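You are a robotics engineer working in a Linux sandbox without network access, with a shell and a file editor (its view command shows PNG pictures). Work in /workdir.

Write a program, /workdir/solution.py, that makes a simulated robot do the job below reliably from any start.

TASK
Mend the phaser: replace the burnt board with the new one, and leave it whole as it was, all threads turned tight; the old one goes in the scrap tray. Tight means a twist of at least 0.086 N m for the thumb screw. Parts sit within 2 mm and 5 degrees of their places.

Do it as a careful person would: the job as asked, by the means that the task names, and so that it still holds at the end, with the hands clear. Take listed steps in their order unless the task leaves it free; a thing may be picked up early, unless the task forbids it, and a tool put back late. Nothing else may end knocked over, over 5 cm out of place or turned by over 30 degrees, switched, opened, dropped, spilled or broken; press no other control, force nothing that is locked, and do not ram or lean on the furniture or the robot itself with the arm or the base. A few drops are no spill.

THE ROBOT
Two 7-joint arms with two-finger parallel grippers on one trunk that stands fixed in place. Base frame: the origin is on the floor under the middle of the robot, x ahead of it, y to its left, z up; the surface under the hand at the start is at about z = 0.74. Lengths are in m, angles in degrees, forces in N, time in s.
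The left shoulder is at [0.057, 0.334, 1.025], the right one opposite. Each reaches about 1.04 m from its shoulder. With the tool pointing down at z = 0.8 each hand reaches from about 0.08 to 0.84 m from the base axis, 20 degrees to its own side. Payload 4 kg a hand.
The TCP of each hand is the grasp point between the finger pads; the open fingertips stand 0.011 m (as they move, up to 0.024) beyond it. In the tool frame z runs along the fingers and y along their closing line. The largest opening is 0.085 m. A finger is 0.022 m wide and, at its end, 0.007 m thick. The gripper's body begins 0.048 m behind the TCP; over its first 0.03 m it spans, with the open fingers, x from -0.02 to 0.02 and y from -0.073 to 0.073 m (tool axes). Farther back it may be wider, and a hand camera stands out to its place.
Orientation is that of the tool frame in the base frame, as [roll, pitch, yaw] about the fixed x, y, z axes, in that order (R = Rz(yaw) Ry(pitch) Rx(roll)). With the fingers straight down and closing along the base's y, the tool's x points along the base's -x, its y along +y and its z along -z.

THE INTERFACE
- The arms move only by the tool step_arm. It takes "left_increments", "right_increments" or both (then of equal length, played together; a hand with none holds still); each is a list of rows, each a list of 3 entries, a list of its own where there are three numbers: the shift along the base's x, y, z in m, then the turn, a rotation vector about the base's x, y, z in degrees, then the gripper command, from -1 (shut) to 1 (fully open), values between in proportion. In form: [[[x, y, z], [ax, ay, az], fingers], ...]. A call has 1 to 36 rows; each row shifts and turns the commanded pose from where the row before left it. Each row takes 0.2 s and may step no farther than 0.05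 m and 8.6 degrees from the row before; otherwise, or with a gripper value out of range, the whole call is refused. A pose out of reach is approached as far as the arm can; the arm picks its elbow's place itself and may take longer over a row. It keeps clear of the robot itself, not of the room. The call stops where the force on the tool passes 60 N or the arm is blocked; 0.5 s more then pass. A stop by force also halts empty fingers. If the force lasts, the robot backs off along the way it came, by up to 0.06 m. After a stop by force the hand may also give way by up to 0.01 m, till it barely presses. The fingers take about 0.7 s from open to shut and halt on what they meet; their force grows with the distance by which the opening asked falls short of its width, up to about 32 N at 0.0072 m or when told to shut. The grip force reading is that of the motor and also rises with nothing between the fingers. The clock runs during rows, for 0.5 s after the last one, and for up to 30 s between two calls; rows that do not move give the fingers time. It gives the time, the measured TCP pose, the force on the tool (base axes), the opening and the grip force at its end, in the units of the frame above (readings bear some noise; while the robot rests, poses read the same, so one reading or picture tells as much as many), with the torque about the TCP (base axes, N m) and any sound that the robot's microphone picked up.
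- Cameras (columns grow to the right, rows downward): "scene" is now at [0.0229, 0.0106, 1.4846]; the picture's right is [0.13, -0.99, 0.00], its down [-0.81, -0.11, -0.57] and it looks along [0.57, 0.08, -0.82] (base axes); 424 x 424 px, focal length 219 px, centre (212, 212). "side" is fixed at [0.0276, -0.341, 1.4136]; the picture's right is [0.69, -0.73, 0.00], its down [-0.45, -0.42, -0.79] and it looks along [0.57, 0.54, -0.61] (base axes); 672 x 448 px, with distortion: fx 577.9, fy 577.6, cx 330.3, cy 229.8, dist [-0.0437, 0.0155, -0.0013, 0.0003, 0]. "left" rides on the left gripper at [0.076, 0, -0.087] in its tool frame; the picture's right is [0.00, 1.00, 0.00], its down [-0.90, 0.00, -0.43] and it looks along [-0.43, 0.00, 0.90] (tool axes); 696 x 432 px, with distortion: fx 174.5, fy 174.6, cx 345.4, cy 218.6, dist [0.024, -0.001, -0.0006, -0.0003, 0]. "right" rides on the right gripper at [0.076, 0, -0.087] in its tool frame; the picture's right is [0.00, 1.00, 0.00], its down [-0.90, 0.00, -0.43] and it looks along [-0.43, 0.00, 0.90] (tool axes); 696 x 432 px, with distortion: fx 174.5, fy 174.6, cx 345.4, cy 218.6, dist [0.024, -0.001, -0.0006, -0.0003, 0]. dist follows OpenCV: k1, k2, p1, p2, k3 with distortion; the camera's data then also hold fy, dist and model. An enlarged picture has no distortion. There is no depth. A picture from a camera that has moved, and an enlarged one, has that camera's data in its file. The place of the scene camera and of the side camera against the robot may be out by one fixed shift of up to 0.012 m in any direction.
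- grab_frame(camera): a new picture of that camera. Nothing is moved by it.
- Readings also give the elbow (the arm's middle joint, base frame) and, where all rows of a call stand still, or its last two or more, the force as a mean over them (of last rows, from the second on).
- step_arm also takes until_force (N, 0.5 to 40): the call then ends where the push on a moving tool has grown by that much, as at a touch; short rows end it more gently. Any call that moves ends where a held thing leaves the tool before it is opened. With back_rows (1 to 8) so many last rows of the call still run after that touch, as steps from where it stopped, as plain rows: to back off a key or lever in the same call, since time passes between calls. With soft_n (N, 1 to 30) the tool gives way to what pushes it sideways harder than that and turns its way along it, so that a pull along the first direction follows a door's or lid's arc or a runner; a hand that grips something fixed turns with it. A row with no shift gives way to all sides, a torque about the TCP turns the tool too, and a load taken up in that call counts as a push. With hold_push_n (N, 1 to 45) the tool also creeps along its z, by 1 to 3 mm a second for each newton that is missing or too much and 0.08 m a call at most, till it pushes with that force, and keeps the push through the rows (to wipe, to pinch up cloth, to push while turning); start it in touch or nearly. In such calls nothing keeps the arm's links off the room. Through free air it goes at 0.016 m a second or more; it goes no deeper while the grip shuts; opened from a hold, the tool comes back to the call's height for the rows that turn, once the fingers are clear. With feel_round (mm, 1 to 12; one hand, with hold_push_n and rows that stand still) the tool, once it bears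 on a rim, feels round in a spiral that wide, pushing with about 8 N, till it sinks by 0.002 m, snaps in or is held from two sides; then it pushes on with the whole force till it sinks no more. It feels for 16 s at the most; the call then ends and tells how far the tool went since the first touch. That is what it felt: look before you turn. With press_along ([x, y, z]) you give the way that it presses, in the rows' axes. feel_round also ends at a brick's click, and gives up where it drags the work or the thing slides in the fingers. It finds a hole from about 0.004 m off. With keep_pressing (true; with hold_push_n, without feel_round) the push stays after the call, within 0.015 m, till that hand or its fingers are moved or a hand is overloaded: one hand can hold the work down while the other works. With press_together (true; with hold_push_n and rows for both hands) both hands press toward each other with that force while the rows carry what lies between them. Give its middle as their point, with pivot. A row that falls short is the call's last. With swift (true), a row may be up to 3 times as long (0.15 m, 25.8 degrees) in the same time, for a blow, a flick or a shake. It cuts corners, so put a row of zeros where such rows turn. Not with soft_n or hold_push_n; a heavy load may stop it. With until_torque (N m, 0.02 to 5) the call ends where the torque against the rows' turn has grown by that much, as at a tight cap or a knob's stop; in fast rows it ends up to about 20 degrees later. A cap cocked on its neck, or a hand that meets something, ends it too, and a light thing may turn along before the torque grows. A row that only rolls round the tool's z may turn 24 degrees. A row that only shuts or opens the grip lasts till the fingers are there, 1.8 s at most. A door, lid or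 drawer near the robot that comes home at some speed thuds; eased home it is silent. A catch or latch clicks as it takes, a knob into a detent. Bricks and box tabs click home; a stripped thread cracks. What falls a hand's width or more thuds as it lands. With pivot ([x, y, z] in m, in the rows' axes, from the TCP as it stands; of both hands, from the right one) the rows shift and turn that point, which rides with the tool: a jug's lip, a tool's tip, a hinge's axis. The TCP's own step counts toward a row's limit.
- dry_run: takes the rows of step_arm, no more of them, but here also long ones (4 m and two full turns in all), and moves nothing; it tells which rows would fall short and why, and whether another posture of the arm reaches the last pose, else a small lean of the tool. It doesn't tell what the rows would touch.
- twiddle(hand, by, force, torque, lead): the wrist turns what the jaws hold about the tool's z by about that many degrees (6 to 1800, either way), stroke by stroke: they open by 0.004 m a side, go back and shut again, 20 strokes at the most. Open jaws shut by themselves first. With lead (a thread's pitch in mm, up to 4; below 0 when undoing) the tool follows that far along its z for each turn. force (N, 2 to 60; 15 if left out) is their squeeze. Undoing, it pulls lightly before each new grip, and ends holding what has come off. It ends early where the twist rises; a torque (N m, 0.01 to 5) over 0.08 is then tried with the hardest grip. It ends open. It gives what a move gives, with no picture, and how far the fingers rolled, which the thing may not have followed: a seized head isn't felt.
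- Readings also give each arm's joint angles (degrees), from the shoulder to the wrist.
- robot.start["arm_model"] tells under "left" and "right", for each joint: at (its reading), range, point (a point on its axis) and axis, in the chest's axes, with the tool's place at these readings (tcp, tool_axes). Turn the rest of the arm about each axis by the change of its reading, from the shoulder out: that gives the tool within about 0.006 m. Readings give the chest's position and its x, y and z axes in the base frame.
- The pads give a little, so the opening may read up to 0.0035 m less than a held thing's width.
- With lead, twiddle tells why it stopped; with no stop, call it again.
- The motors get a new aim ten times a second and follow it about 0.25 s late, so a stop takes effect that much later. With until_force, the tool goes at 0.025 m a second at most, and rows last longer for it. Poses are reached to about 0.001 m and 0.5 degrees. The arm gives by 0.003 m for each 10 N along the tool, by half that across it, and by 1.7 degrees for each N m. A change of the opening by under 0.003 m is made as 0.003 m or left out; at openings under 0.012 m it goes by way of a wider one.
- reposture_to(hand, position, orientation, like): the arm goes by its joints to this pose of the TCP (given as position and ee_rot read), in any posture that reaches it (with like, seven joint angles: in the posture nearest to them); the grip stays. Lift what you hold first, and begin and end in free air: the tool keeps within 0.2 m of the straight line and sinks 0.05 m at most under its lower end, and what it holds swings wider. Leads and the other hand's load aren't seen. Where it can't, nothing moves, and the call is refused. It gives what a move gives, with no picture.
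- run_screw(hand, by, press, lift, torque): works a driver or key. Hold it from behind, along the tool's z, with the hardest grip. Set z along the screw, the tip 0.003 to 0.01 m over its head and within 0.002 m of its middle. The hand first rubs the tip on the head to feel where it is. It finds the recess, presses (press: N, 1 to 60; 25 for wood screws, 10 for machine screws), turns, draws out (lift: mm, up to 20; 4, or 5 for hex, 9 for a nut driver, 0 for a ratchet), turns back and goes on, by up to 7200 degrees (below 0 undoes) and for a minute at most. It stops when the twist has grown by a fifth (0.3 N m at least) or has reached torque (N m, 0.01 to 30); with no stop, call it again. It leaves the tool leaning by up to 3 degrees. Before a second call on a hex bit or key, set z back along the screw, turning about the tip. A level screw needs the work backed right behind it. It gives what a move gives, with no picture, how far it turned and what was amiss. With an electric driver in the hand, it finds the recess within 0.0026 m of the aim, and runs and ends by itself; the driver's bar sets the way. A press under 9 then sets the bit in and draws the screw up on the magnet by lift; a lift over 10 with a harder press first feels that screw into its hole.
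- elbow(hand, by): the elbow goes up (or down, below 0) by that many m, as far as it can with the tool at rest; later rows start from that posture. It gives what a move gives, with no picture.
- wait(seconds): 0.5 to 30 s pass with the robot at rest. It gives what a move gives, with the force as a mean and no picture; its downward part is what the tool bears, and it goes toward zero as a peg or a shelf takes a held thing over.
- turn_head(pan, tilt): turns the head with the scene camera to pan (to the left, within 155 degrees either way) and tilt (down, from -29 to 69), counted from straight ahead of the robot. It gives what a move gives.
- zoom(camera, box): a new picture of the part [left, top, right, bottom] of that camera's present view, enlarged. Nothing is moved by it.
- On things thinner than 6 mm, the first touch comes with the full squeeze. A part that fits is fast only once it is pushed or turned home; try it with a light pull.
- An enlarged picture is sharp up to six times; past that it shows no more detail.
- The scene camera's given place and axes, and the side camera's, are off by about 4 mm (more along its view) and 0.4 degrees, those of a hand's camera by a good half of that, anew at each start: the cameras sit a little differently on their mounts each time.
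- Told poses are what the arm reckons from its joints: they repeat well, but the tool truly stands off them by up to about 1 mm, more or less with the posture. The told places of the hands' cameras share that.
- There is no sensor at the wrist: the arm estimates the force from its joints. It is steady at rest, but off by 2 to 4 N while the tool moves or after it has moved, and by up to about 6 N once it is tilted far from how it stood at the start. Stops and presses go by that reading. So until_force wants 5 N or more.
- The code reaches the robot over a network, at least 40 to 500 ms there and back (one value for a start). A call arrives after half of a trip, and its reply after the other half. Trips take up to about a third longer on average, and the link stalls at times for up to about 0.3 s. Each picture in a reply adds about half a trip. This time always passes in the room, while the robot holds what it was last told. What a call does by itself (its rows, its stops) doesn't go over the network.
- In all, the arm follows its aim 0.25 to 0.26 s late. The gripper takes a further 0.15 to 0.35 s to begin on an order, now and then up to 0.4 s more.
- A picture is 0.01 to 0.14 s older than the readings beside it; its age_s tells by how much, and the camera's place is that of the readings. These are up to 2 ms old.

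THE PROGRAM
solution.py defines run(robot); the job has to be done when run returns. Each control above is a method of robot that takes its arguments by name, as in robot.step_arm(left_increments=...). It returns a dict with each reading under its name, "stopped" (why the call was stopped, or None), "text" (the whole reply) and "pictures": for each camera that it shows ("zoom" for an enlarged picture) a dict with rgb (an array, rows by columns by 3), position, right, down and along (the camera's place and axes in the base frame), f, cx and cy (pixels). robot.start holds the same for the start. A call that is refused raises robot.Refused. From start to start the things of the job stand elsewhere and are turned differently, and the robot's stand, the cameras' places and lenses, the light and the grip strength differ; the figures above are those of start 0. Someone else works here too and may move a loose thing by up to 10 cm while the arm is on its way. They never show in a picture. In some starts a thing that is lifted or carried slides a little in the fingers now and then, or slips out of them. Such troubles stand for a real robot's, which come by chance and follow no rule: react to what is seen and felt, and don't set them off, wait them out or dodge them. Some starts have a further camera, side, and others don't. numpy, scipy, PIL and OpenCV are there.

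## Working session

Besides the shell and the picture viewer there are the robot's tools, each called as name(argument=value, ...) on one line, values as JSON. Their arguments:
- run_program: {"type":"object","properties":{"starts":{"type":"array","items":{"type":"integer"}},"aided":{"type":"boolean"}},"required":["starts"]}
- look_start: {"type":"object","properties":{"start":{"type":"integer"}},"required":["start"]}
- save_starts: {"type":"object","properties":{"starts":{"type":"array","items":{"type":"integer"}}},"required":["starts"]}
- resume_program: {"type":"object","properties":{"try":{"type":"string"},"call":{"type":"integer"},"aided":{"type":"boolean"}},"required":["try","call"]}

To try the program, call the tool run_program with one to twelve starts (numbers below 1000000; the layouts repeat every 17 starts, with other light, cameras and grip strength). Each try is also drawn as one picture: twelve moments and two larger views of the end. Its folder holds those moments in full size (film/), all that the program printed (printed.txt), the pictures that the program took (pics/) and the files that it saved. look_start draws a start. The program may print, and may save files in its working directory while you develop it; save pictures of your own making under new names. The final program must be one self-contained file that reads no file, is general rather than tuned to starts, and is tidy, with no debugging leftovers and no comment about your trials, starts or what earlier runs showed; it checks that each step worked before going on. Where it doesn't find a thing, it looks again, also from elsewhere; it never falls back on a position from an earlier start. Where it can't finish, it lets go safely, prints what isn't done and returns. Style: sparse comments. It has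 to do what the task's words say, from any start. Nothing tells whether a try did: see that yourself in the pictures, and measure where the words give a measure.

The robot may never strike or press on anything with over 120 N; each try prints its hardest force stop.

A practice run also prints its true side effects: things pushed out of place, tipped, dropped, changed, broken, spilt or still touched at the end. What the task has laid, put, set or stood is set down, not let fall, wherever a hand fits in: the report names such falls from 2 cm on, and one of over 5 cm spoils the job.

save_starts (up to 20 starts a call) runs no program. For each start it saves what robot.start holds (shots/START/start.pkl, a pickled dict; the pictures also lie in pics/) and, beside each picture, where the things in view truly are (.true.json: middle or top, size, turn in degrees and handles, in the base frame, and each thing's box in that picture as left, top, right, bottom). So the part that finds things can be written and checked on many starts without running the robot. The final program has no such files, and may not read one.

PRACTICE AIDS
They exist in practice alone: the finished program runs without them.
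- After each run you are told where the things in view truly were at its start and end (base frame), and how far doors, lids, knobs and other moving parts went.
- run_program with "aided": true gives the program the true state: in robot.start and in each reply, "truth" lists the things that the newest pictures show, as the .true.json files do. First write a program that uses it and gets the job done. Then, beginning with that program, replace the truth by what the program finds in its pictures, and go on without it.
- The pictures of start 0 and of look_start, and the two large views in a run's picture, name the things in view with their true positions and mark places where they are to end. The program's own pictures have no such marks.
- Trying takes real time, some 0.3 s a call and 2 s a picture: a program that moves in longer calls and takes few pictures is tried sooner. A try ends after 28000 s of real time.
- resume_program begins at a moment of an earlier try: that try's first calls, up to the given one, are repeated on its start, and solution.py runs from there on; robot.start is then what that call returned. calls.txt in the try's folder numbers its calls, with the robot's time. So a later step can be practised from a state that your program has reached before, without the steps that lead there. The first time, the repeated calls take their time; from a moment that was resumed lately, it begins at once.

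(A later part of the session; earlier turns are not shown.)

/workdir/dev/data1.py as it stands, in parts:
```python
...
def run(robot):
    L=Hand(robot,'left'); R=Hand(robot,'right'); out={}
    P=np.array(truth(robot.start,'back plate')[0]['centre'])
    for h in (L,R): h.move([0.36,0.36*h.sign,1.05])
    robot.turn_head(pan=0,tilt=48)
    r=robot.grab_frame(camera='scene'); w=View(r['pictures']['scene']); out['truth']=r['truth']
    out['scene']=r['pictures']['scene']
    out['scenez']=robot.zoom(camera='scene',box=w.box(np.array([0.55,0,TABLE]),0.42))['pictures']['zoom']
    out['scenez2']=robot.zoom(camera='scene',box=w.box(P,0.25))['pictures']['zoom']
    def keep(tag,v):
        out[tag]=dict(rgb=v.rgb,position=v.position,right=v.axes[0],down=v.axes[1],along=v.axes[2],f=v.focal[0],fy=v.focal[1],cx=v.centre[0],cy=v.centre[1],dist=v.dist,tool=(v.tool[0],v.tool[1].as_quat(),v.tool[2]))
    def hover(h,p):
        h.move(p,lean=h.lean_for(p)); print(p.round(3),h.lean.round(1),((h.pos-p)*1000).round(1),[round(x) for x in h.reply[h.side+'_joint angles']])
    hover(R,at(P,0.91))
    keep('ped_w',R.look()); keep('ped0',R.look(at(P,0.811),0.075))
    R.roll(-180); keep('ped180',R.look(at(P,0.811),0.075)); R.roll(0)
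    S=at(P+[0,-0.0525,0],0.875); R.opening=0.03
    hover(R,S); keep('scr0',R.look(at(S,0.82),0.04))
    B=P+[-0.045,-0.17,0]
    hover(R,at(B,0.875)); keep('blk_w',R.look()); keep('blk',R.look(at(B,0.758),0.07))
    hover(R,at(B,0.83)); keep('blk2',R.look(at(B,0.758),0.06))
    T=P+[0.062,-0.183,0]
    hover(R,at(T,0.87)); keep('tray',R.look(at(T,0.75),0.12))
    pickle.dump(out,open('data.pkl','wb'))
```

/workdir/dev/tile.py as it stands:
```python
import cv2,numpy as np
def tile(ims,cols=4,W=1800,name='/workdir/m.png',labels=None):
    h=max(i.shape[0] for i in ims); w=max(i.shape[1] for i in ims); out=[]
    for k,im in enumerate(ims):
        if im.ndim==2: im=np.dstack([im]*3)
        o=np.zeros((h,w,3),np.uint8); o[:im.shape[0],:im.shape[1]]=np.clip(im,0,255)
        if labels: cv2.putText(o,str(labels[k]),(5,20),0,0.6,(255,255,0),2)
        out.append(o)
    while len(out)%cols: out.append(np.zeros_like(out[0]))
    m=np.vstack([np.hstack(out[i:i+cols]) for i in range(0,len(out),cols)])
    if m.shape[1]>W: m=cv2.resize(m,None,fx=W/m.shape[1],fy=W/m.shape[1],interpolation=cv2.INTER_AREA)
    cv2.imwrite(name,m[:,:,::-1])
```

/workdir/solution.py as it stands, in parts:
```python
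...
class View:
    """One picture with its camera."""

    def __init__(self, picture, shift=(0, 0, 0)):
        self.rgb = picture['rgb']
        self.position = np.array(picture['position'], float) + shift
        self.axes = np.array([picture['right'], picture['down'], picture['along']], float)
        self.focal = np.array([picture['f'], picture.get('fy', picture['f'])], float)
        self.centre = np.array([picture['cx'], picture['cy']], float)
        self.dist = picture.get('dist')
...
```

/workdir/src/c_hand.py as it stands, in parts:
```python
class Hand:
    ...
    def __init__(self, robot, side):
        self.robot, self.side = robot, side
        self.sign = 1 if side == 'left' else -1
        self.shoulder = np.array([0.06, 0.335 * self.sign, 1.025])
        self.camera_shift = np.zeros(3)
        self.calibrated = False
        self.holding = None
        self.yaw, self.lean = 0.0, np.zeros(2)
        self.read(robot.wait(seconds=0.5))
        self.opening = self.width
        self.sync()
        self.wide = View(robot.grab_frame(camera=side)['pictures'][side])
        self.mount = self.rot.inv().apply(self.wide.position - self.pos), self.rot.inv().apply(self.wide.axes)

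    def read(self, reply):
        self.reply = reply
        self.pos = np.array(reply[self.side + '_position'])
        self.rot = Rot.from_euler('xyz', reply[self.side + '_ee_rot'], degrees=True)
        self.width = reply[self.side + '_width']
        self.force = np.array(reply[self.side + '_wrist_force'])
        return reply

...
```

View /workdir/m1.png

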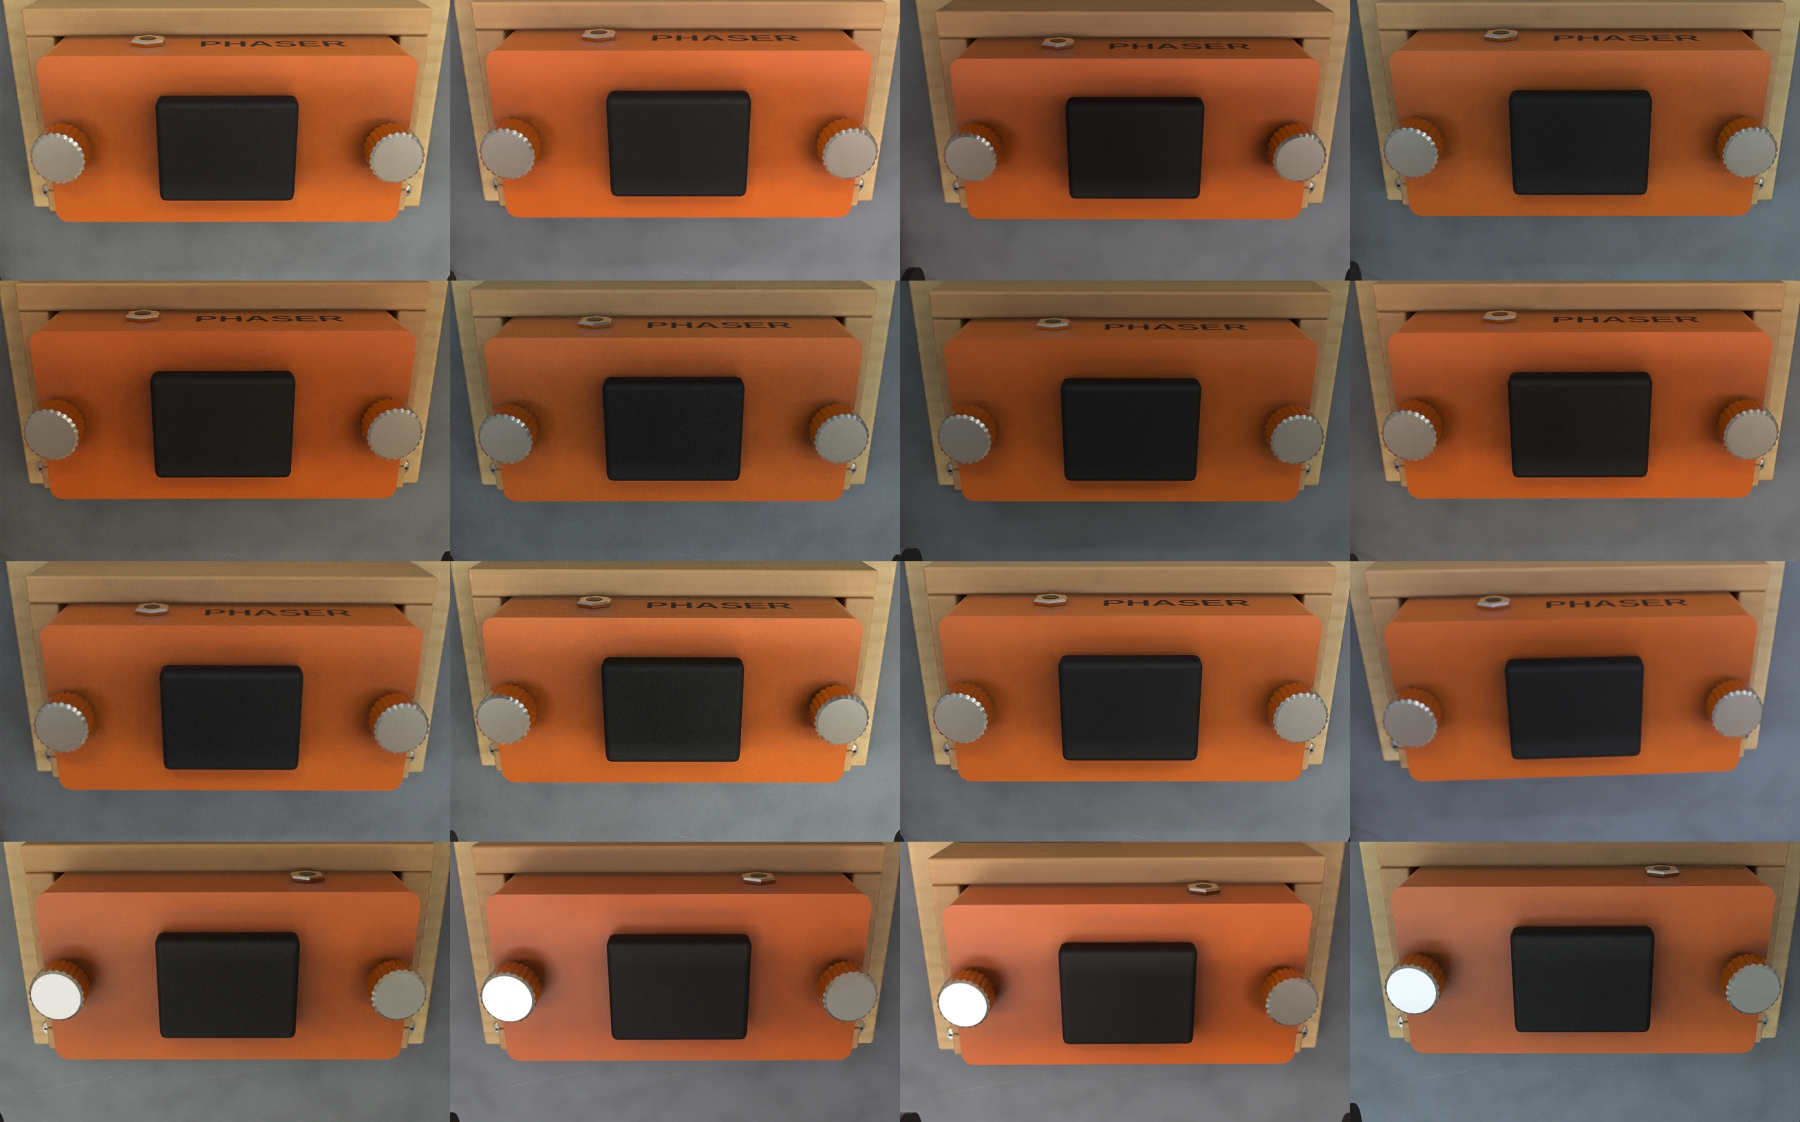

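View /workdir/m2.png

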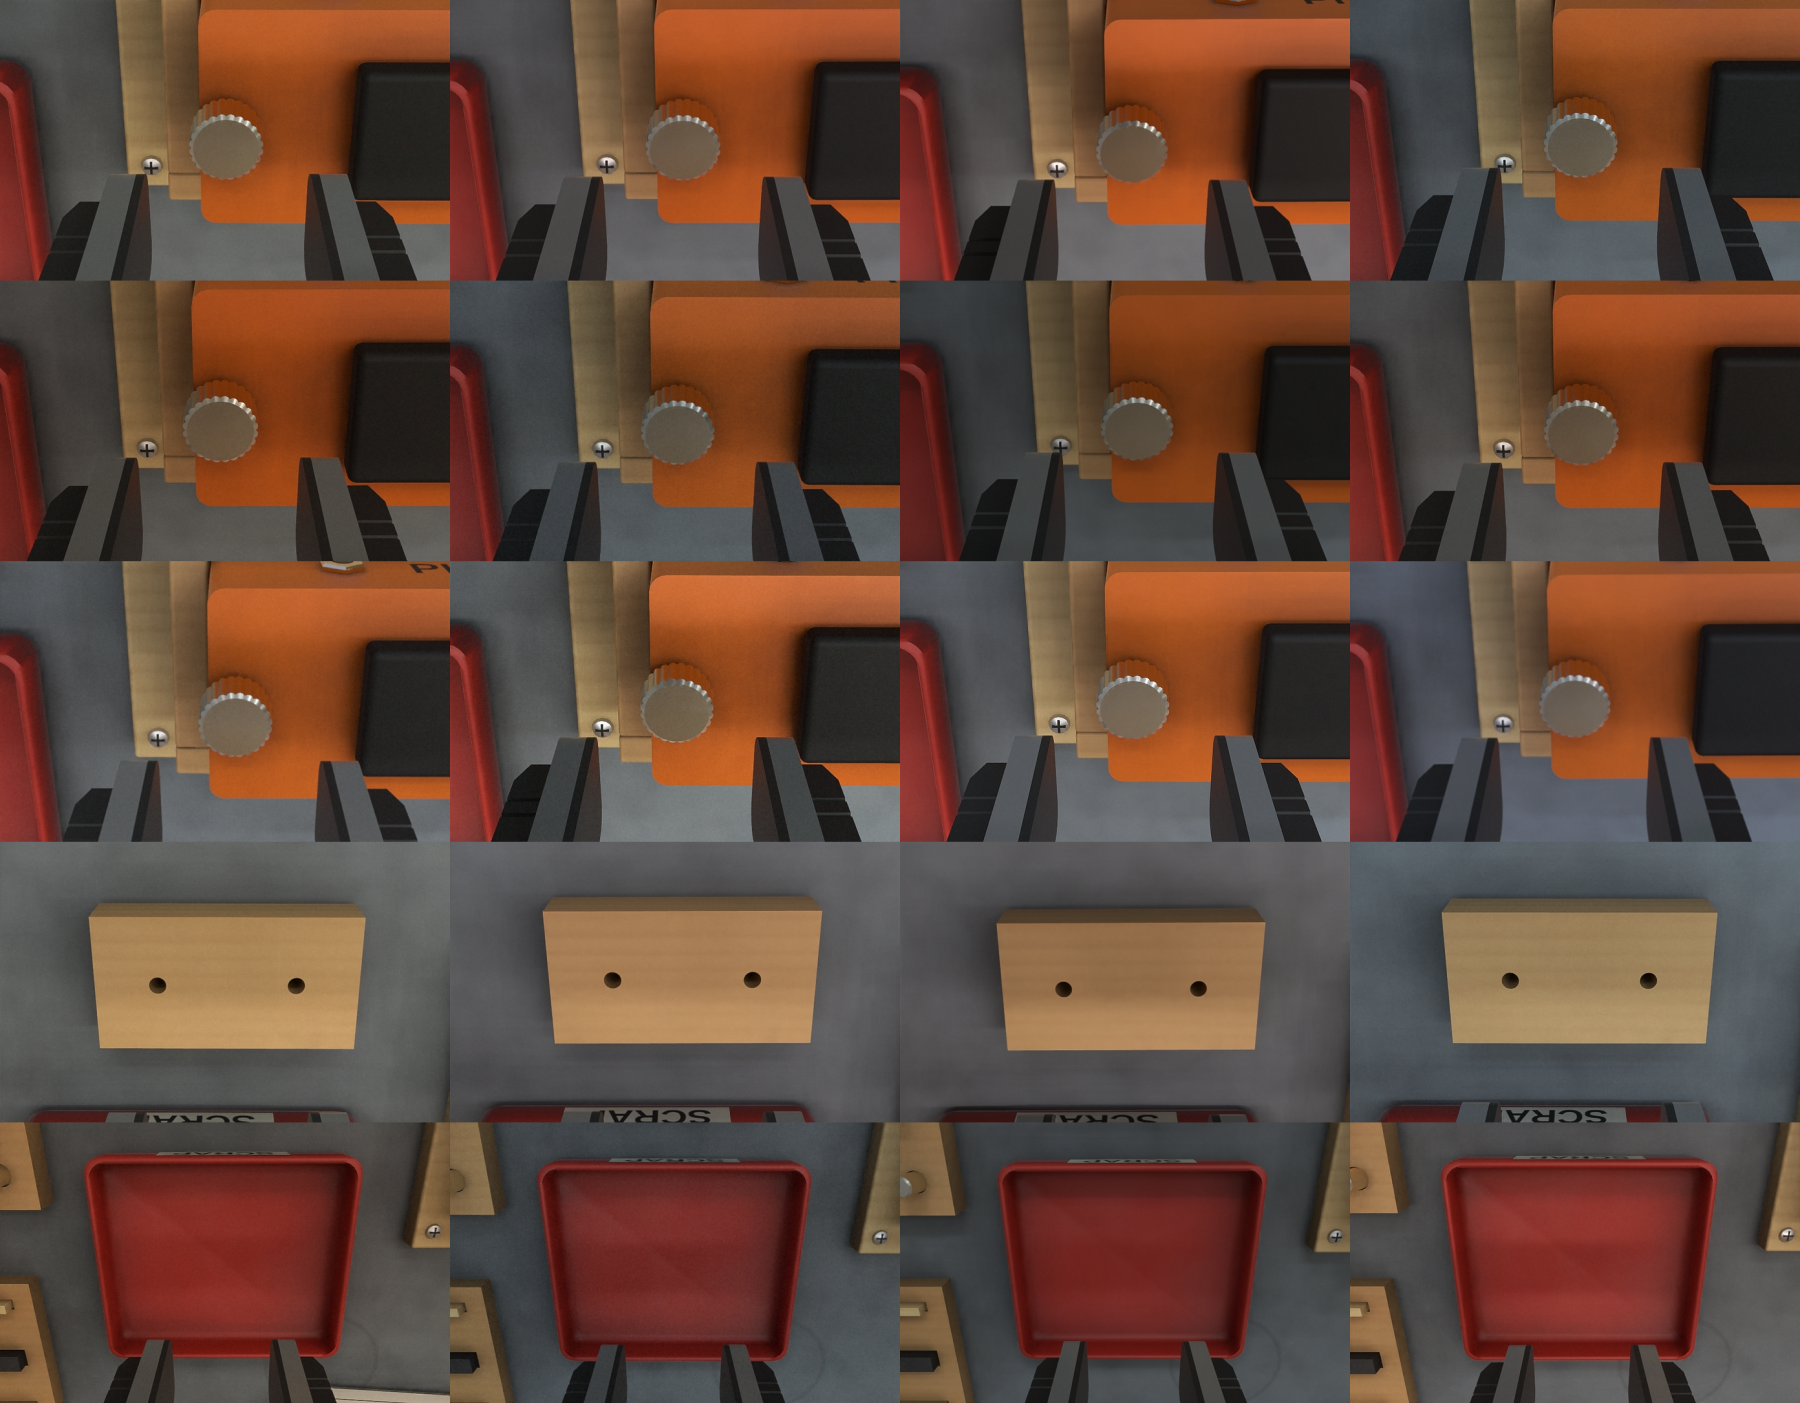

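```bash
cd /workdir && cat > src/a_head.py <<'E'
"""Mend the phaser: open it, swap the burnt board for the new one, close it and tighten both thumb screws."""
from collections import namedtuple

import cv2
import numpy as np
from scipy.optimize import least_squares
from scipy.spatial.transform import Rotation as Rot

TABLE = 0.74
UP = np.array([0.0, 0.0, 1.0])
DOWN = Rot.from_euler('xyz', [180, 0, 180], degrees=True)
WRIST = 0.3095  # from the TCP back to the wrist's centre
REACH = 0.726   # from the shoulder to the wrist's centre, with the elbow still bent


class Stuck(Exception):
    """The job can't go on."""


class Lost(Exception):
    """The held thing has left the fingers."""


class Pose(namedtuple('Pose', 'xy z yaw')):
    """Where a thing stands. At yaw 0 its long side runs along y."""

    def point(self, x=0.0, y=0.0, z=0.0):
        return at(self.xy + turned(self.yaw) @ [x, y], self.z + z)

    def moved(self, x=0.0, y=0.0, z=0.0):
        return Pose(self.point(x, y)[:2], self.z + z, self.yaw)


def turned(yaw):
    c, s = np.cos(np.radians(yaw)), np.sin(np.radians(yaw))
    return np.array([[c, -s], [s, c]])


def wrap(angle, period=360.0):
    return (angle + period / 2) % period - period / 2


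def at(xy, z):
    return np.array([xy[0], xy[1], z])


def apart(a, b):
    return float(np.linalg.norm(np.asarray(a)[:2] - np.asarray(b)[:2]))


def attitude(yaw, lean=(0, 0)):
    """The tool pointing down, turned by yaw, then leant by a level rotation vector."""
    return Rot.from_rotvec([lean[0], lean[1], 0], degrees=True) * Rot.from_euler('z', yaw, degrees=True) * DOWN
E
cat > src/b_see.py <<'E'


class View:
    """One picture with its camera."""

    def __init__(self, picture, shift=(0, 0, 0), tool=None):
        self.rgb = picture['rgb']
        self.position = np.array(picture['position'], float) + shift
        self.axes = np.array([picture['right'], picture['down'], picture['along']], float)
        self.focal = np.array([picture['f'], picture.get('fy', picture['f'])], float)
        self.centre = np.array([picture['cx'], picture['cy']], float)
        self.dist = picture.get('dist')
        self.tool = tool
        self.logs = np.log(cv2.GaussianBlur(self.rgb.astype(np.float32), (0, 0), 0.8) + 12)

    def project(self, points):
        local = (np.asarray(points) - self.position) @ self.axes.T
        xy = local[..., :2] / np.maximum(local[..., 2:], 1e-3)
        if self.dist is not None:
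            r2 = np.minimum((xy ** 2).sum(-1, keepdims=True), 9)
            xy = xy * (1 + self.dist[0] * r2 + self.dist[1] * r2 ** 2)
        return xy * self.focal + self.centre

    def sample(self, points):
        """The logarithms of red, green and blue where a grid of points is seen."""
        pixels = (self.project(points) - 0.5).astype(np.float32)
        return cv2.remap(self.logs, pixels, None, cv2.INTER_LINEAR, borderMode=cv2.BORDER_REPLICATE)

    def shows(self, points):
        """Which points lie in the picture and aren't behind the camera's own fingers."""
        pixels = self.project(points)
        seen = ((pixels > 2) & (pixels < np.array(self.rgb.shape[1::-1]) - 2)).all(-1)
        if self.tool:
            position, rot, width = self.tool
            eye, ray = rot.inv().apply(self.position - position), (points - self.position) @ rot.as_matrix()
            for back, low, high in ((0.012, 0.0255, 0.009), (0.014, 0.016, 0.021), (0.021, -0.012, 0.04)):
                for side in (-1, 1):
                    corners = np.array([[-back, side * (width / 2 - 0.001), -0.05], [back, side * (width / 2 + high), low]])
                    first, second = (corners[0] - eye) / (ray + 1e-9), (corners[1] - eye) / (ray + 1e-9)
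                    seen &= np.minimum(first, second).max(-1) > np.minimum(np.maximum(first, second).min(-1), 1)
        return seen

    def box(self, point, half):
        """The part of the picture that shows this much to either side of a point."""
        height, width = self.rgb.shape[:2]
        u, v = self.project(point)
        across = half * self.focal[0] / ((point - self.position) @ self.axes[2])
        across = int(np.clip(across, width / 12, width / 2 - 1))
        tall = int(round(across * height / width))
        u, v = int(np.clip(u, across, width - across)), int(np.clip(v, tall, height - tall))
        return [u - across, v - tall, u + across, v + tall]


Blob = namedtuple('Blob', 'xy long short yaw fill')


class Plan:
    """A view laid flat on a level plane, with its colours sorted."""

    def __init__(self, view, xy, half, z, cell):
        self.cell, self.origin = cell, np.asarray(xy)[:2] - half
        steps = np.arange(int(2 * half / cell) + 1) * cell
        self.grid = np.dstack([*np.meshgrid(self.origin[0] + steps, self.origin[1] + steps), np.full((len(steps),) * 2, z)])
        self.logs, self.seen = view.sample(self.grid), view.shows(self.grid)
        red, green, blue = self.logs.transpose(2, 0, 1)
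        self.warm, self.yellow, self.light = red - green, green - blue, self.logs.max(-1)
        plain = self.seen & (np.hypot(self.warm, self.yellow) < 0.25)
        self.red = self.seen & (self.warm > 0.5) & (self.yellow < 0.22)
        self.orange = self.seen & (self.warm > 0.45) & (self.yellow > 0.24)
        self.wood = self.seen & (self.warm > 0.05) & (self.warm < 0.45) & (self.yellow > 0.22)
        self.green = self.seen & (self.warm < -0.2) & (self.yellow > 0.12)
        self.grey = plain

    def blobs(self, mask, tidy=0.002):
        size = max(1, int(round(tidy / self.cell))) | 1
        mask = cv2.morphologyEx(mask.astype(np.uint8), cv2.MORPH_OPEN, np.ones((size, size), np.uint8))
        found = []
        for outline in cv2.findContours(mask, cv2.RETR_LIST, cv2.CHAIN_APPROX_SIMPLE)[0]:
            area = -cv2.contourArea(outline, True)
            if area > 3:
                middle, (a, b), angle = cv2.minAreaRect(outline)
                found.append(Blob(self.origin + np.array(middle) * self.cell, (max(a, b) + 1) * self.cell,
                                  (min(a, b) + 1) * self.cell, wrap(angle + 90 * (a > b), 180), area / (a * b)))
        return found

    def share(self, mask, xy, inner, outer):
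        """How much of a ring round a point lies in a mask."""
        distance = np.linalg.norm(self.grid[..., :2] - xy, axis=-1)
        ring = self.seen & (distance >= inner) & (distance <= outer)
        return mask[ring].mean() if ring.any() else 0.0


# An outline is a table of edge points: x, y, z, the outward normal's x and y, and 1 if the thing's
# side blurs that edge when it faces the camera.
def rectangle(width, length, z, walled=0, corner=0.0015, y=0.0, step=0.002):
    points = []
    for side in (-1, 1):
        points += [[side * width / 2, y + t, z, side, 0, walled] for t in np.arange(corner - length / 2, length / 2 - corner + 1e-6, step)]
        points += [[t, y + side * length / 2, z, 0, side, walled] for t in np.arange(corner - width / 2, width / 2 - corner + 1e-6, step)]
    return np.array(points)


def circle(radius, z, walled=0, y=0.0, count=32):
    angle = np.arange(count) * 2 * np.pi / count
    return np.array([[radius * c, y + radius * s, z, c, s, walled] for c, s in zip(np.cos(angle), np.sin(angle))])


def placed(outline, pose):
    turn = turned(pose.yaw)
    points = np.c_[outline[:, :2] @ turn.T + pose.xy, outline[:, 2] + pose.z]
    return points, np.c_[outline[:, 3:5] @ turn.T, np.zeros(len(outline))]


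def edges(view, outline, pose, span):
    """The usable points of an outline, offsets across it, and the contrast at each offset."""
    points, normals = placed(outline, pose)
    usable = view.shows(points) & ((outline[:, 5] == 0) | (((view.position - points) * normals).sum(1) < 0.003))
    if usable.sum() < 8:
        return None
    points, normals = points[usable], normals[usable]
    step = 0.5 * np.median(np.linalg.norm(points - view.position, axis=1)) / view.focal[0]
    offsets = np.arange(-int(span / step) - 4, int(span / step) + 5) * step
    grid = points[:, None] + offsets[:, None] * normals[:, None]
    along = 3 * step * np.cross(normals, UP)[:, None]
    logs = sum(view.sample(grid + k * along) for k in (-1, 0, 1)) / 3
    return usable, offsets[3:-3], np.linalg.norm(logs[:, 6:] - logs[:, :-6], axis=-1)


def align(view, outline, pose, span, swing):
    """The pose near a guess at which an outline meets the most contrast."""
    found = edges(view, outline, pose, span + np.radians(swing) * np.abs(outline[:, :2]).max())
    if found is None:
        return pose
    usable, offsets, contrast = found
    contrast = cv2.blur(np.tanh(contrast / 0.4), (3, 1))
    points, normals = placed(outline[usable], pose)
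    lever = np.cross(points - pose.point(), normals)[:, 2]
    slides = np.linspace(-span, span, 21)
    tries = np.array(np.meshgrid(slides, slides, np.linspace(-swing, swing, 13 if swing else 1))).reshape(3, -1).T
    across = tries[:, :2] @ normals[:, :2].T + np.radians(tries[:, 2:]) * lever
    index = np.clip(np.round((across - offsets[0]) / (offsets[1] - offsets[0])).astype(int), 0, len(offsets) - 1)
    best = tries[contrast[np.arange(len(points)), index].sum(1).argmax()]
    return Pose(pose.xy + best[:2], pose.z, pose.yaw + best[2])


def edge_points(view, outline, pose, span):
    """The points of an outline that show an edge close by, the rays to those edges, and how many were usable."""
    found = edges(view, outline, pose, span)
    if found is None:
        return outline[:0], np.zeros((0, 3)), len(outline)
    usable, offsets, contrast = found
    index = (contrast * (1 - 0.5 * (offsets / span) ** 2)).argmax(1).clip(1, len(offsets) - 2)
    before, peak, after = (contrast[np.arange(len(index)), index + k] for k in (-1, 0, 1))
    sharp = (peak > 0.07) & (peak >= before) & (peak >= after)
    offset = offsets[index] + (offsets[1] - offsets[0]) * (after - before) / (2 * np.maximum(2 * peak - before - after, 1e-6))
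    points, normals = placed(outline[usable], pose)
    return outline[usable][sharp], (points + offset[:, None] * normals - view.position)[sharp], usable.sum()


def misses(points, rays, eye, pose):
    """How far outside an outline's points the rays pass."""
    spots, normals = placed(points, pose)
    return ((eye + rays * ((spots[:, 2] - eye[2]) / rays[:, 2])[:, None] - spots) * normals).sum(1)


def fit(view, outline, pose, span=0.002, swing=2.0, height=False):
    """Fit an outline to a view. Gives the pose and the share of the outline that was seen in its place."""
    pose = align(view, outline, pose, span, swing)
    for window in (0.0012, 0.0007, 0.0005):
        points, rays, count = edge_points(view, outline, pose, window)
        if len(points) < 8:
            return pose, 0.0

        def varied(v):
            return Pose(pose.xy + v[:2] / 1000, pose.z + height * v[2] / 1000, pose.yaw + bool(swing) * v[3])

        result = least_squares(lambda v: np.r_[1000 * misses(points, rays, view.position, varied(v)), 0.05 * v],
                               np.zeros(4), loss='cauchy', f_scale=0.2)
        pose = varied(result.x)
    return pose, (np.abs(result.fun[:-4]) < 0.35).sum() / count


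def camera_error(views, outline, poses):
    """How far a hand's camera sits off its told place, in tool axes, from views of one thing at several rolls."""
    found = [edge_points(view, outline, pose, 0.0006) for view, pose in zip(views, poses)]
    xy, z, yaw = np.mean([pose.xy for pose in poses], axis=0), poses[0].z, poses[0].yaw

    def residuals(v):
        return 1000 * np.concatenate([
            misses(points, rays, view.position + view.tool[1].apply(v[:3] / 1000), Pose(xy + v[3:5] / 1000, z, yaw + turn))
            for view, (points, rays, _), turn in zip(views, found, v[5:])])

    rough = least_squares(residuals, np.zeros(5 + len(views)))
    return least_squares(residuals, rough.x, loss='cauchy', f_scale=0.2).x[:3] / 1000
E
cat > dev/vl.py <<'E'
import sys,pickle,json,glob; sys.path.insert(0,'/workdir/dev')
from tile import *
for f in ('a_head','b_see','b_things'):
    try: exec(open(f'/workdir/src/{f}.py').read())
    except FileNotFoundError: pass
def V(d,shift=np.zeros(3)):
    t=d.get('tool'); t=t and (t[0],Rot.from_quat(t[1]),t[2])
    return View(d,t[1].apply(shift) if t else (0,0,0),t)
def P(path,tool=None):
    d=json.load(open(path+'.json')); d['rgb']=cv2.imread(path+'.png')[:,:,::-1].copy(); return View(d,(0,0,0),tool)
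def T(tr,name):
    if isinstance(tr,dict): tr=tr['things']
    return [x for x in tr if x['name']==name]
def draw(v,outline,pose,im=None,col=(0,255,255)):
    im=v.rgb.copy() if im is None else im
    pts,_=placed(outline,pose); ok=v.shows(pts)
    for (u,w),k in zip(v.project(pts)-0.5,ok): cv2.circle(im,(int(u*16),int(w*16)),16,col if k else (255,0,255),-1,cv2.LINE_AA,4)
    return im
S=[1,2,3,4,5,6,7,8,9,10,11,13]
D={s:pickle.load(open(f'/workdir/runs/019_start{s}/data.pkl','rb')) for s in S}
np.set_printoptions(precision=2,suppress=True,linewidth=200)
E
python - <<'E'
exec(open('dev/vl.py').read())
import time
pl=rectangle(0.058,0.118,0,1,corner=0.005); pl=pl[np.abs(pl[:,0])>0.013]
near=rectangle(0.058,0.118,0,0,corner=0.005); near=near[np.abs(near[:,0])>0.013]
scr=np.vstack([circle(0.0083,0.013,0,y) for y in(-0.0525,0.0525)])
O=np.vstack([near,scr])
for s in S:
    d=D[s]; c=np.array(T(d['truth'],'back plate')[0]['centre'][:2])
    vs=[V(d['ped0']),V(d['ped180'])]; t=time.time()
    r=[fit(v,O,Pose(c,0.811,0),0.006,2,True) for v in vs]
    sh=camera_error(vs,O,[Pose(p.xy,p.z,p.yaw) for p,_ in r][:2]) if 0 else None
    fits=[p for p,_ in r]
    found=[edge_points(v,O,p,0.0006) for v,p in zip(vs,fits)]
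    out=[]
    for v,p,(pts,rays,n) in zip(vs,fits,found):
        m=misses(pts,rays,v.position,p)*1000
        cam=(v.position[:2]-p.xy); 
        cat=[(pts[:,2]==0)&(pts[:,3]*cam[0]>0.03),(pts[:,2]==0)&(pts[:,3]*cam[0]<-0.03),(pts[:,2]==0)&(pts[:,3]==0),(pts[:,2]>0)&(pts[:,3]*cam[0]>0.03),(pts[:,2]>0)&(pts[:,3]*cam[0]<-0.03),(pts[:,2]>0)&(np.abs(pts[:,3])<0.4)]
        out+=[np.median(m[k]) for k in cat]
    print(s,[((p.xy-c)*1000,round((p.z-0.811)*1000,1),round(p.yaw,2),round(q,2)) for p,q in r][0],np.array(out),round(time.time()-t,2))
E
```

```text
1 (array([-1.09,  0.64]), np.float64(1.5), np.float64(-0.02), np.float64(0.51)) [-0.01  0.11  0.08  0.22 -0.09 -0.03 -0.01   nan   nan  0.06 -0.02 -0.06] 0.11
2 (array([-1.7 ,  1.34]), np.float64(2.4), np.float64(0.07), np.float64(0.7)) [-0.01  0.    0.11  0.14 -0.08  0.02 -0.01   nan -0.05  0.06 -0.04 -0.09] 0.12
3 (array([2.78, 1.39]), np.float64(-2.5), np.float64(-0.02), np.float64(0.64)) [ 0.01  0.01 -0.02 -0.04 -0.05 -0.08 -0.02 -0.02  0.13  0.1  -0.12 -0.12] 0.11
4 (array([-1.54,  1.08]), np.float64(1.1), np.float64(0.22), np.float64(0.63)) [-0.    0.05  0.02  0.15 -0.15 -0.06 -0.01  0.01  0.02  0.08 -0.11  0.09] 0.11
5 (array([-2.5 , -0.97]), np.float64(4.1), np.float64(0.24), np.float64(0.66)) [-0.    0.01  0.01  0.22 -0.12  0.01  0.     nan  0.04  0.02 -0.07 -0.03] 0.12
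6 (array([ 0.53, -0.51]), np.float64(1.0), np.float64(0.06), np.float64(0.54)) [-0.02  0.04  0.11  0.25 -0.12  0.01  0.02  0.03 -0.01  0.23 -0.17 -0.1 ] 0.12
7 (array([1.16, 2.71]), np.float64(-0.9), np.float64(-0.06), np.float64(0.53)) [ 0.03  0.1  -0.07  0.04 -0.23  0.02  0.03  0.05 -0.04  0.24 -0.25  0.05] 0.11
8 (array([-0.82,  1.37]), np.float64(4.0), np.float64(0.15), np.float64(0.66)) [-0.01  0.01  0.04  0.16 -0.15  0.1  -0.01 -0.   -0.02  0.02  0.2  -0.1 ] 0.12
9 (array([-4.6,  1.1]), np.float64(0.9), np.float64(-0.02), np.float64(0.4)) [ 0.01  0.01  0.06  0.05   nan -0.07  0.02   nan  0.02 -0.08 -0.01 -0.14] 0.12
10 (array([-0.2 , -1.18]), np.float64(1.0), np.float64(-0.1), np.float64(0.52)) [ 0.01  0.11  0.02  0.12 -0.08  0.06 -0.   -0.    0.04  0.13 -0.21 -0.04] 0.12
11 (array([-0.71,  1.78]), np.float64(0.9), np.float64(0.05), np.float64(0.75)) [-0.02  0.    0.08  0.2  -0.12 -0.01 -0.01  0.01  0.1   0.2  -0.08 -0.  ] 0.12
13 (array([-0.85, -1.41]), np.float64(0.3), np.float64(0.22), np.float64(0.26)) [-0.04 -0.02  0.04 -0.1   0.02  0.13   nan -0.    0.04 -0.01  0.03  0.02] 0.11
numpy/_core/fromnumeric.py:3860: RuntimeWarning: Mean of empty slice.
  return _methods._mean(a, axis=axis, dtype=dtype,
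numpy/_core/_methods.py:144: RuntimeWarning: invalid value encountered in scalar divide
  ret = ret.dtype.type(ret / rcount)
```

```bash
cd /workdir && python - <<'E' 2>/dev/null
exec(open('dev/vl.py').read())
near=rectangle(0.058,0.118,0,0,corner=0.005); near=near[np.abs(near[:,0])>0.013]
scr=np.vstack([circle(0.0083,0.013,0,y) for y in(-0.0525,0.0525)])
O=np.vstack([near,scr]); ims=[]
for s,k in ((1,'ped0'),(1,'ped180'),(9,'ped0'),(13,'ped0')):
    d=D[s]; c=np.array(T(d['truth'],'back plate')[0]['centre'][:2]); v=V(d[k])
    p,q=fit(v,O,Pose(c,0.811,0),0.006,2,True)
    im=draw(v,O,p)
    pts,rays,n=edge_points(v,O,p,0.0012)
    for u,w in v.project(v.position+rays)-0.5: cv2.circle(im,(int(u*16),int(w*16)),16,(0,0,255),-1,cv2.LINE_AA,4)
    ims.append(im)
tile(ims,2)
E
```

```text
(no output)
```

View /workdir/m.png

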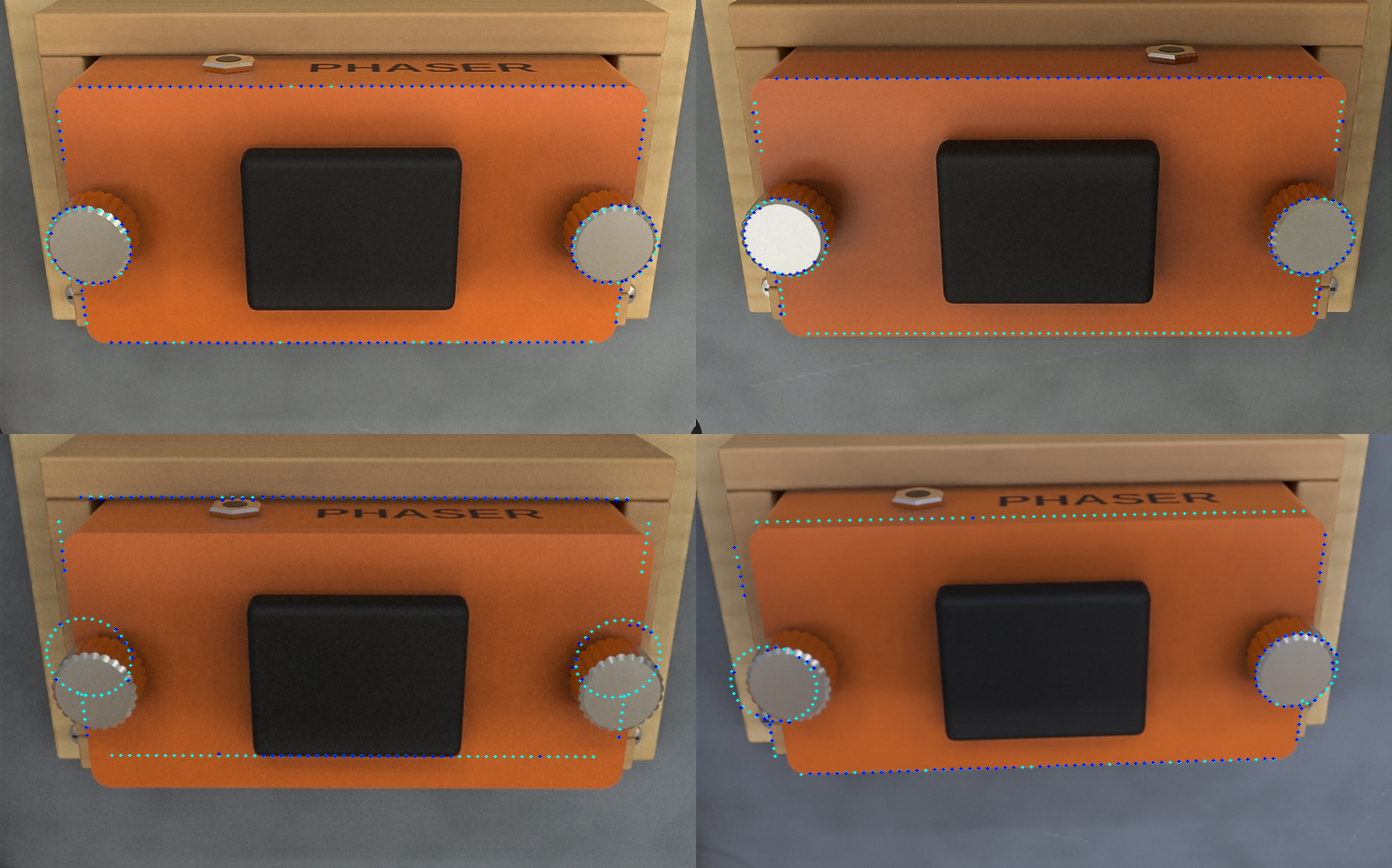

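```bash
cd /workdir && python - <<'E'
import re
s=open('src/b_see.py').read()
a=s.index('def align('); b=s.index('def edge_points(')
s=s[:a]+'''def align(view, outline, pose, span, swing, rise):
    """The pose near a guess at which an outline meets the most contrast."""
    sight = view.position - pose.point()
    found = edges(view, outline, pose, span + (np.radians(swing) + rise / sight[2]) * np.abs(outline[:, :2]).max())
    if found is None:
        return pose
    usable, offsets, contrast = found
    contrast = cv2.blur(np.tanh(contrast / 0.4), (3, 1))
    points, normals = placed(outline[usable], pose)
    arms = points - pose.point()
    effects = np.c_[normals[:, :2], np.radians(np.cross(arms, normals)[:, 2]), (arms * normals).sum(1) / sight[2]]
    ranges = [np.linspace(-limit, limit, count if limit else 1) for limit, count in ((span, 17), (span, 17), (swing, 9), (rise, 9))]
    tries = np.array(np.meshgrid(*ranges)).reshape(4, -1).T
    index = np.clip(np.round((tries @ effects.T - offsets[0]) / (offsets[1] - offsets[0])).astype(int), 0, len(offsets) - 1)
    x, y, turn, up = tries[contrast[np.arange(len(points)), index].sum(1).argmax()]
    return Pose(pose.xy + [x, y] + up * sight[:2] / sight[2], pose.z + up, pose.yaw + turn)


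'''+s[b:]
s=s.replace("span=0.002, swing=2.0, height=False)","span=0.0024, swing=2.0, rise=0.0)").replace("pose = align(view, outline, pose, span, swing)","pose = align(view, outline, pose, span, swing, rise)").replace("pose.z + height * v[2] / 1000","pose.z + bool(rise) * v[2] / 1000")
open('src/b_see.py','w').write(s)
E
python - <<'E' 2>/dev/null
exec(open('dev/vl.py').read())
import time
near=rectangle(0.058,0.118,0,0,corner=0.005); near=near[np.abs(near[:,0])>0.013]
scr=np.vstack([circle(0.0083,0.013,0,y) for y in(-0.0525,0.0525)])
O=np.vstack([near,scr])
for s in S:
    d=D[s]; c=np.array(T(d['truth'],'back plate')[0]['centre'][:2])
    vs=[V(d['ped0']),V(d['ped180'])]; t=time.time(); r=[];bb=[]
    for v in vs:
        pl=Plan(v,c,0.07,0.819,0.0005)
        dark=pl.seen&(pl.light<np.median(pl.light[pl.orange])-0.8)
        b=min([b for b in pl.blobs(dark) if b.short>0.02],key=lambda b:apart(b.xy,c)); bb.append(b)
        r.append(fit(v,O,Pose(b.xy,0.811,b.yaw),0.0024,2,0.008))
    fits=[p for p,_ in r]
    found=[edge_points(v,O,p,0.0006) for v,p in zip(vs,fits)]
    out=[]
    for v,p,(pts,rays,n) in zip(vs,fits,found):
        m=misses(pts,rays,v.position,p)*1000
        cam=(v.position[:2]-p.xy); 
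        cat=[(pts[:,2]==0)&(pts[:,3]*cam[0]>0.03),(pts[:,2]==0)&(pts[:,3]*cam[0]<-0.03),(pts[:,2]==0)&(pts[:,3]==0),(pts[:,2]>0)&(pts[:,3]*cam[0]>0.03),(pts[:,2]>0)&(pts[:,3]*cam[0]<-0.03),(pts[:,2]>0)&(np.abs(pts[:,3])<0.4)]
        out+=[np.median(m[k]) for k in cat]
    print(s,np.array([[*(p.xy-c)*1000,(p.z-0.811)*1000,p.yaw,q] for p,q in r]).ravel(),np.array(out),round(time.time()-t,2),np.array([b.long,b.short])*1000)
E
```

```text
1 [-1.13  0.62  1.71 -0.02  0.68  1.96 -0.37  2.29  0.01  0.54] [-0.01  0.02  0.01  0.2  -0.12 -0.02  0.01  0.08 -0.01  0.21 -0.22 -0.14] 0.46 [44.5 36. ]
2 [-1.73  1.37  2.45  0.07  0.72  1.43  0.18  3.07  0.13  0.63] [-0.02  0.    0.12  0.14 -0.08  0.01  0.01  0.01  0.02  0.27 -0.09  0.12] 0.38 [44.5 36.5]
3 [ 2.84  1.52 -2.73 -0.03  0.63 -2.97 -1.01 -2.57  0.02  0.59] [ 0.02  0.04 -0.01  0.04 -0.19 -0.1   0.03  0.04 -0.03 -0.03 -0.17 -0.09] 0.44 [43. 35.]
4 [-1.37  1.27  0.33  0.18  0.47  3.29 -1.12  1.31  0.11  0.61] [-0.01   nan  0.05  0.12 -0.1   0.04 -0.01  0.    0.03  0.14 -0.12  0.11] 0.39 [44.5 36. ]
5 [-2.49 -0.96  4.1   0.23  0.65  2.99  1.07  4.3   0.21  0.61] [-0.    0.02  0.02  0.22 -0.11 -0.    0.01  0.03 -0.02  0.22 -0.22  0.1 ] 0.31 [44.5 36.5]
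6 [ 0.5  -0.53  1.12  0.07  0.61 -0.62 -0.33  1.39  0.06  0.72] [-0.01  0.03  0.08  0.18 -0.15 -0.05  0.03  0.03 -0.    0.24 -0.18 -0.08] 0.4 [44. 36.]
7 [ 1.17  2.73 -0.94 -0.03  0.56 -0.72 -3.13 -0.7  -0.1   0.57] [ 0.04  0.1  -0.08  0.11 -0.14  0.01  0.02  0.03 -0.05  0.01 -0.16  0.08] 0.34 [43.5 35.5]
8 [-0.81  1.36  3.96  0.16  0.65 -1.06 -0.37  4.3   0.2   0.63] [-0.    0.01  0.03  0.21 -0.12 -0.07  0.02  0.04 -0.08  0.12 -0.17  0.08] 0.33 [44.5 36.5]
9 [ 1.82  2.01  3.86  0.03  0.6  -3.14 -2.05  4.17 -0.11  0.5 ] [ 0.    0.02 -0.01  0.21 -0.1  -0.06  0.06  0.03 -0.03  0.03 -0.2   0.09] 0.32 [44.5 36.5]
10 [-0.32 -1.33  1.43 -0.06  0.65  0.33  0.6   0.87  0.13  0.58] [-0.01  0.01  0.01  0.09 -0.21 -0.01  0.    0.02  0.04  0.15 -0.23 -0.02] 0.31 [44. 36.]
11 [-0.7   1.78  0.87  0.06  0.76  1.76 -0.65  0.56  0.17  0.79] [-0.02 -0.    0.08  0.19 -0.11 -0.01 -0.01  0.    0.1   0.22 -0.09 -0.05] 0.32 [44. 36.]
13 [ 1.71  0.02 -3.84  0.25  0.56 -1.43  0.84 -3.95  0.14  0.59] [-0.02 -0.02  0.07  0.07 -0.05  0.01  0.01  0.01  0.03  0.13 -0.09 -0.03] 0.31 [42.5 34.5]
```

```bash
cd /workdir && cat >> dev/vl.py <<'E'
near=rectangle(0.058,0.118,0,0,corner=0.005); near=near[np.abs(near[:,0])>0.013]
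def calib(s):
    d=D[s]; c=np.array(T(d['truth'],'back plate')[0]['centre'][:2])
    vs=[V(d['ped0']),V(d['ped180'])]; r=[]
    for v in vs:
        pl=Plan(v,c,0.07,0.819,0.0005)
        dark=pl.seen&(pl.light<np.median(pl.light[pl.orange])-0.8)
        b=min([b for b in pl.blobs(dark) if b.short>0.02],key=lambda b:apart(b.xy,c))
        r.append(fit(v,near,Pose(b.xy,0.811,b.yaw),0.0024,2,0.008))
    return camera_error(vs,near,[p for p,_ in r],0.811),c,[q for _,q in r]
E
python - <<'E'
s=open('/workdir/src/b_see.py').read()
s=s.replace("def camera_error(views, outline, poses):","def camera_error(views, outline, poses, z):").replace("xy, z, yaw = np.mean([pose.xy for pose in poses], axis=0), poses[0].z, poses[0].yaw","xy, yaw = np.mean([pose.xy for pose in poses], axis=0), poses[0].yaw")
open('/workdir/src/b_see.py','w').write(s)
E
python - <<'E' 2>/dev/null
exec(open('dev/vl.py').read())
ims=[];SH={}
for s in S:
    sh,c,q=calib(s); SH[s]=sh; d=D[s]
    p,q0=fit(V(d['ped0'],sh),near,Pose(c,0.811,0))
    blk=np.vstack([rectangle(0.044,0.084,0,0),circle(0.0027,0,0,0.022,16),circle(0.0027,0,0,-0.022,16)])
    B=c+[-0.045,-0.17]
    o=[fit(V(d[k],sh),blk,Pose(B,0.758,0),0.0024,2,r) for k,r in (('blk',0),('blk2',0),('blk2',0.003))]
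    print(s,sh*1000,np.array(q),(p.xy-c)*1000,round(q0,2),np.array([[*(p.xy-B)*1000,(p.z-0.758)*1000,p.yaw,q] for p,q in o]).ravel())
    v=V(d['scr0'],sh); pl=Plan(v,p.point(0,-0.0525),0.012,0.825,0.00006)
    im=np.exp(pl.logs)-12; im=np.clip(im*1.3,0,255).astype(np.uint8)
    cv2.circle(im,(200,200),int(7.5/0.06),(0,255,0),1);cv2.circle(im,(200,200),int(8.5/0.06),(0,0,255),1)
    ims.append(im)
tile(ims,4); pickle.dump(SH,open('dev/SH.pkl','wb'))
E
```

```text
1 [-1.57 -0.49  2.1 ] [0.85 0.78] [0.32 0.11] 0.69 [ 0.01  0.32  0.   -0.02  0.63  0.11  0.14  0.   -0.03  0.64  0.43  0.03 -0.83 -0.02  0.9 ]
2 [-1.61 -0.59  2.86] [0.87 0.93] [-0.28  0.76] 0.57 [-0.63  0.57  0.    0.03  0.73 -0.4   0.83  0.    0.05  0.71 -0.08  0.83 -0.84  0.09  0.89]
3 [ 2.87 -1.26 -2.51] [0.85 0.75] [-0.09  0.24] 0.87 [-0.1   0.57  0.   -0.02  0.74 -0.42  0.33  0.    0.    0.72 -0.11  0.43 -0.71  0.02  0.87]
4 [-2.42 -1.11  1.26] [0.75 0.81] [ 0.84 -0.04] 0.72 [ 0.52 -0.47  0.    0.24  0.76  0.36 -0.3   0.    0.28  0.7   0.65 -0.36 -0.67  0.25  0.9 ]
5 [-2.75  1.01  4.26] [0.87 0.88] [0.22 0.07] 0.84 [ 0.33 -0.12  0.    0.21  0.88  0.12  0.02  0.    0.19  0.67  0.44 -0.12 -0.8   0.19  0.89]
6 [0.52 0.11 1.37] [0.8  0.95] [-0.1  -0.41] 0.83 [-0.46 -0.24  0.    0.05  0.7  -0.64 -0.44  0.    0.03  0.67 -0.34 -0.49 -0.73  0.06  0.93]
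7 [ 0.91 -2.86 -0.72] [0.74 0.73] [ 0.18 -0.05] 0.67 [-0.31 -0.07  0.   -0.09  0.6  -0.52 -0.76  0.   -0.03  0.59 -0.05 -0.45 -1.14 -0.1   0.82]
8 [ 0.1  -0.85  4.16] [0.87 0.81] [-1.   0.5] 0.84 [-1.26  0.25  0.    0.08  0.67 -1.29  0.63  0.    0.11  0.64 -0.85  0.36 -1.11  0.17  0.93]
9 [ 2.46 -2.04  4.07] [0.81 0.72] [-0.71 -0.01] 0.74 [-1.14 -0.63  0.   -0.02  0.6  -1.61 -0.15  0.   -0.07  0.56 -1.16 -0.4  -1.05 -0.03  0.84]
10 [-0.35  0.94  1.23] [0.82 0.75] [ 0.11 -0.34] 0.72 [-0.6  -0.3   0.   -0.03  0.74 -0.07 -0.47  0.    0.    0.9   0.03 -0.47 -0.23  0.02  0.89]
11 [-1.25 -1.23  0.77] [0.8  0.95] [0.6  0.59] 0.9 [ 0.24  0.33  0.    0.01  0.85  0.46  0.09  0.    0.05  0.72  0.67  0.11 -0.57  0.03  0.81]
13 [ 1.56  0.39 -3.87] [0.68 0.84] [-0.15  0.2 ] 0.6 [-0.55 -0.02  0.    0.19  0.72 -0.38 -0.04  0.    0.18  0.68 -0.17  0.02 -0.62  0.2   0.89]
```

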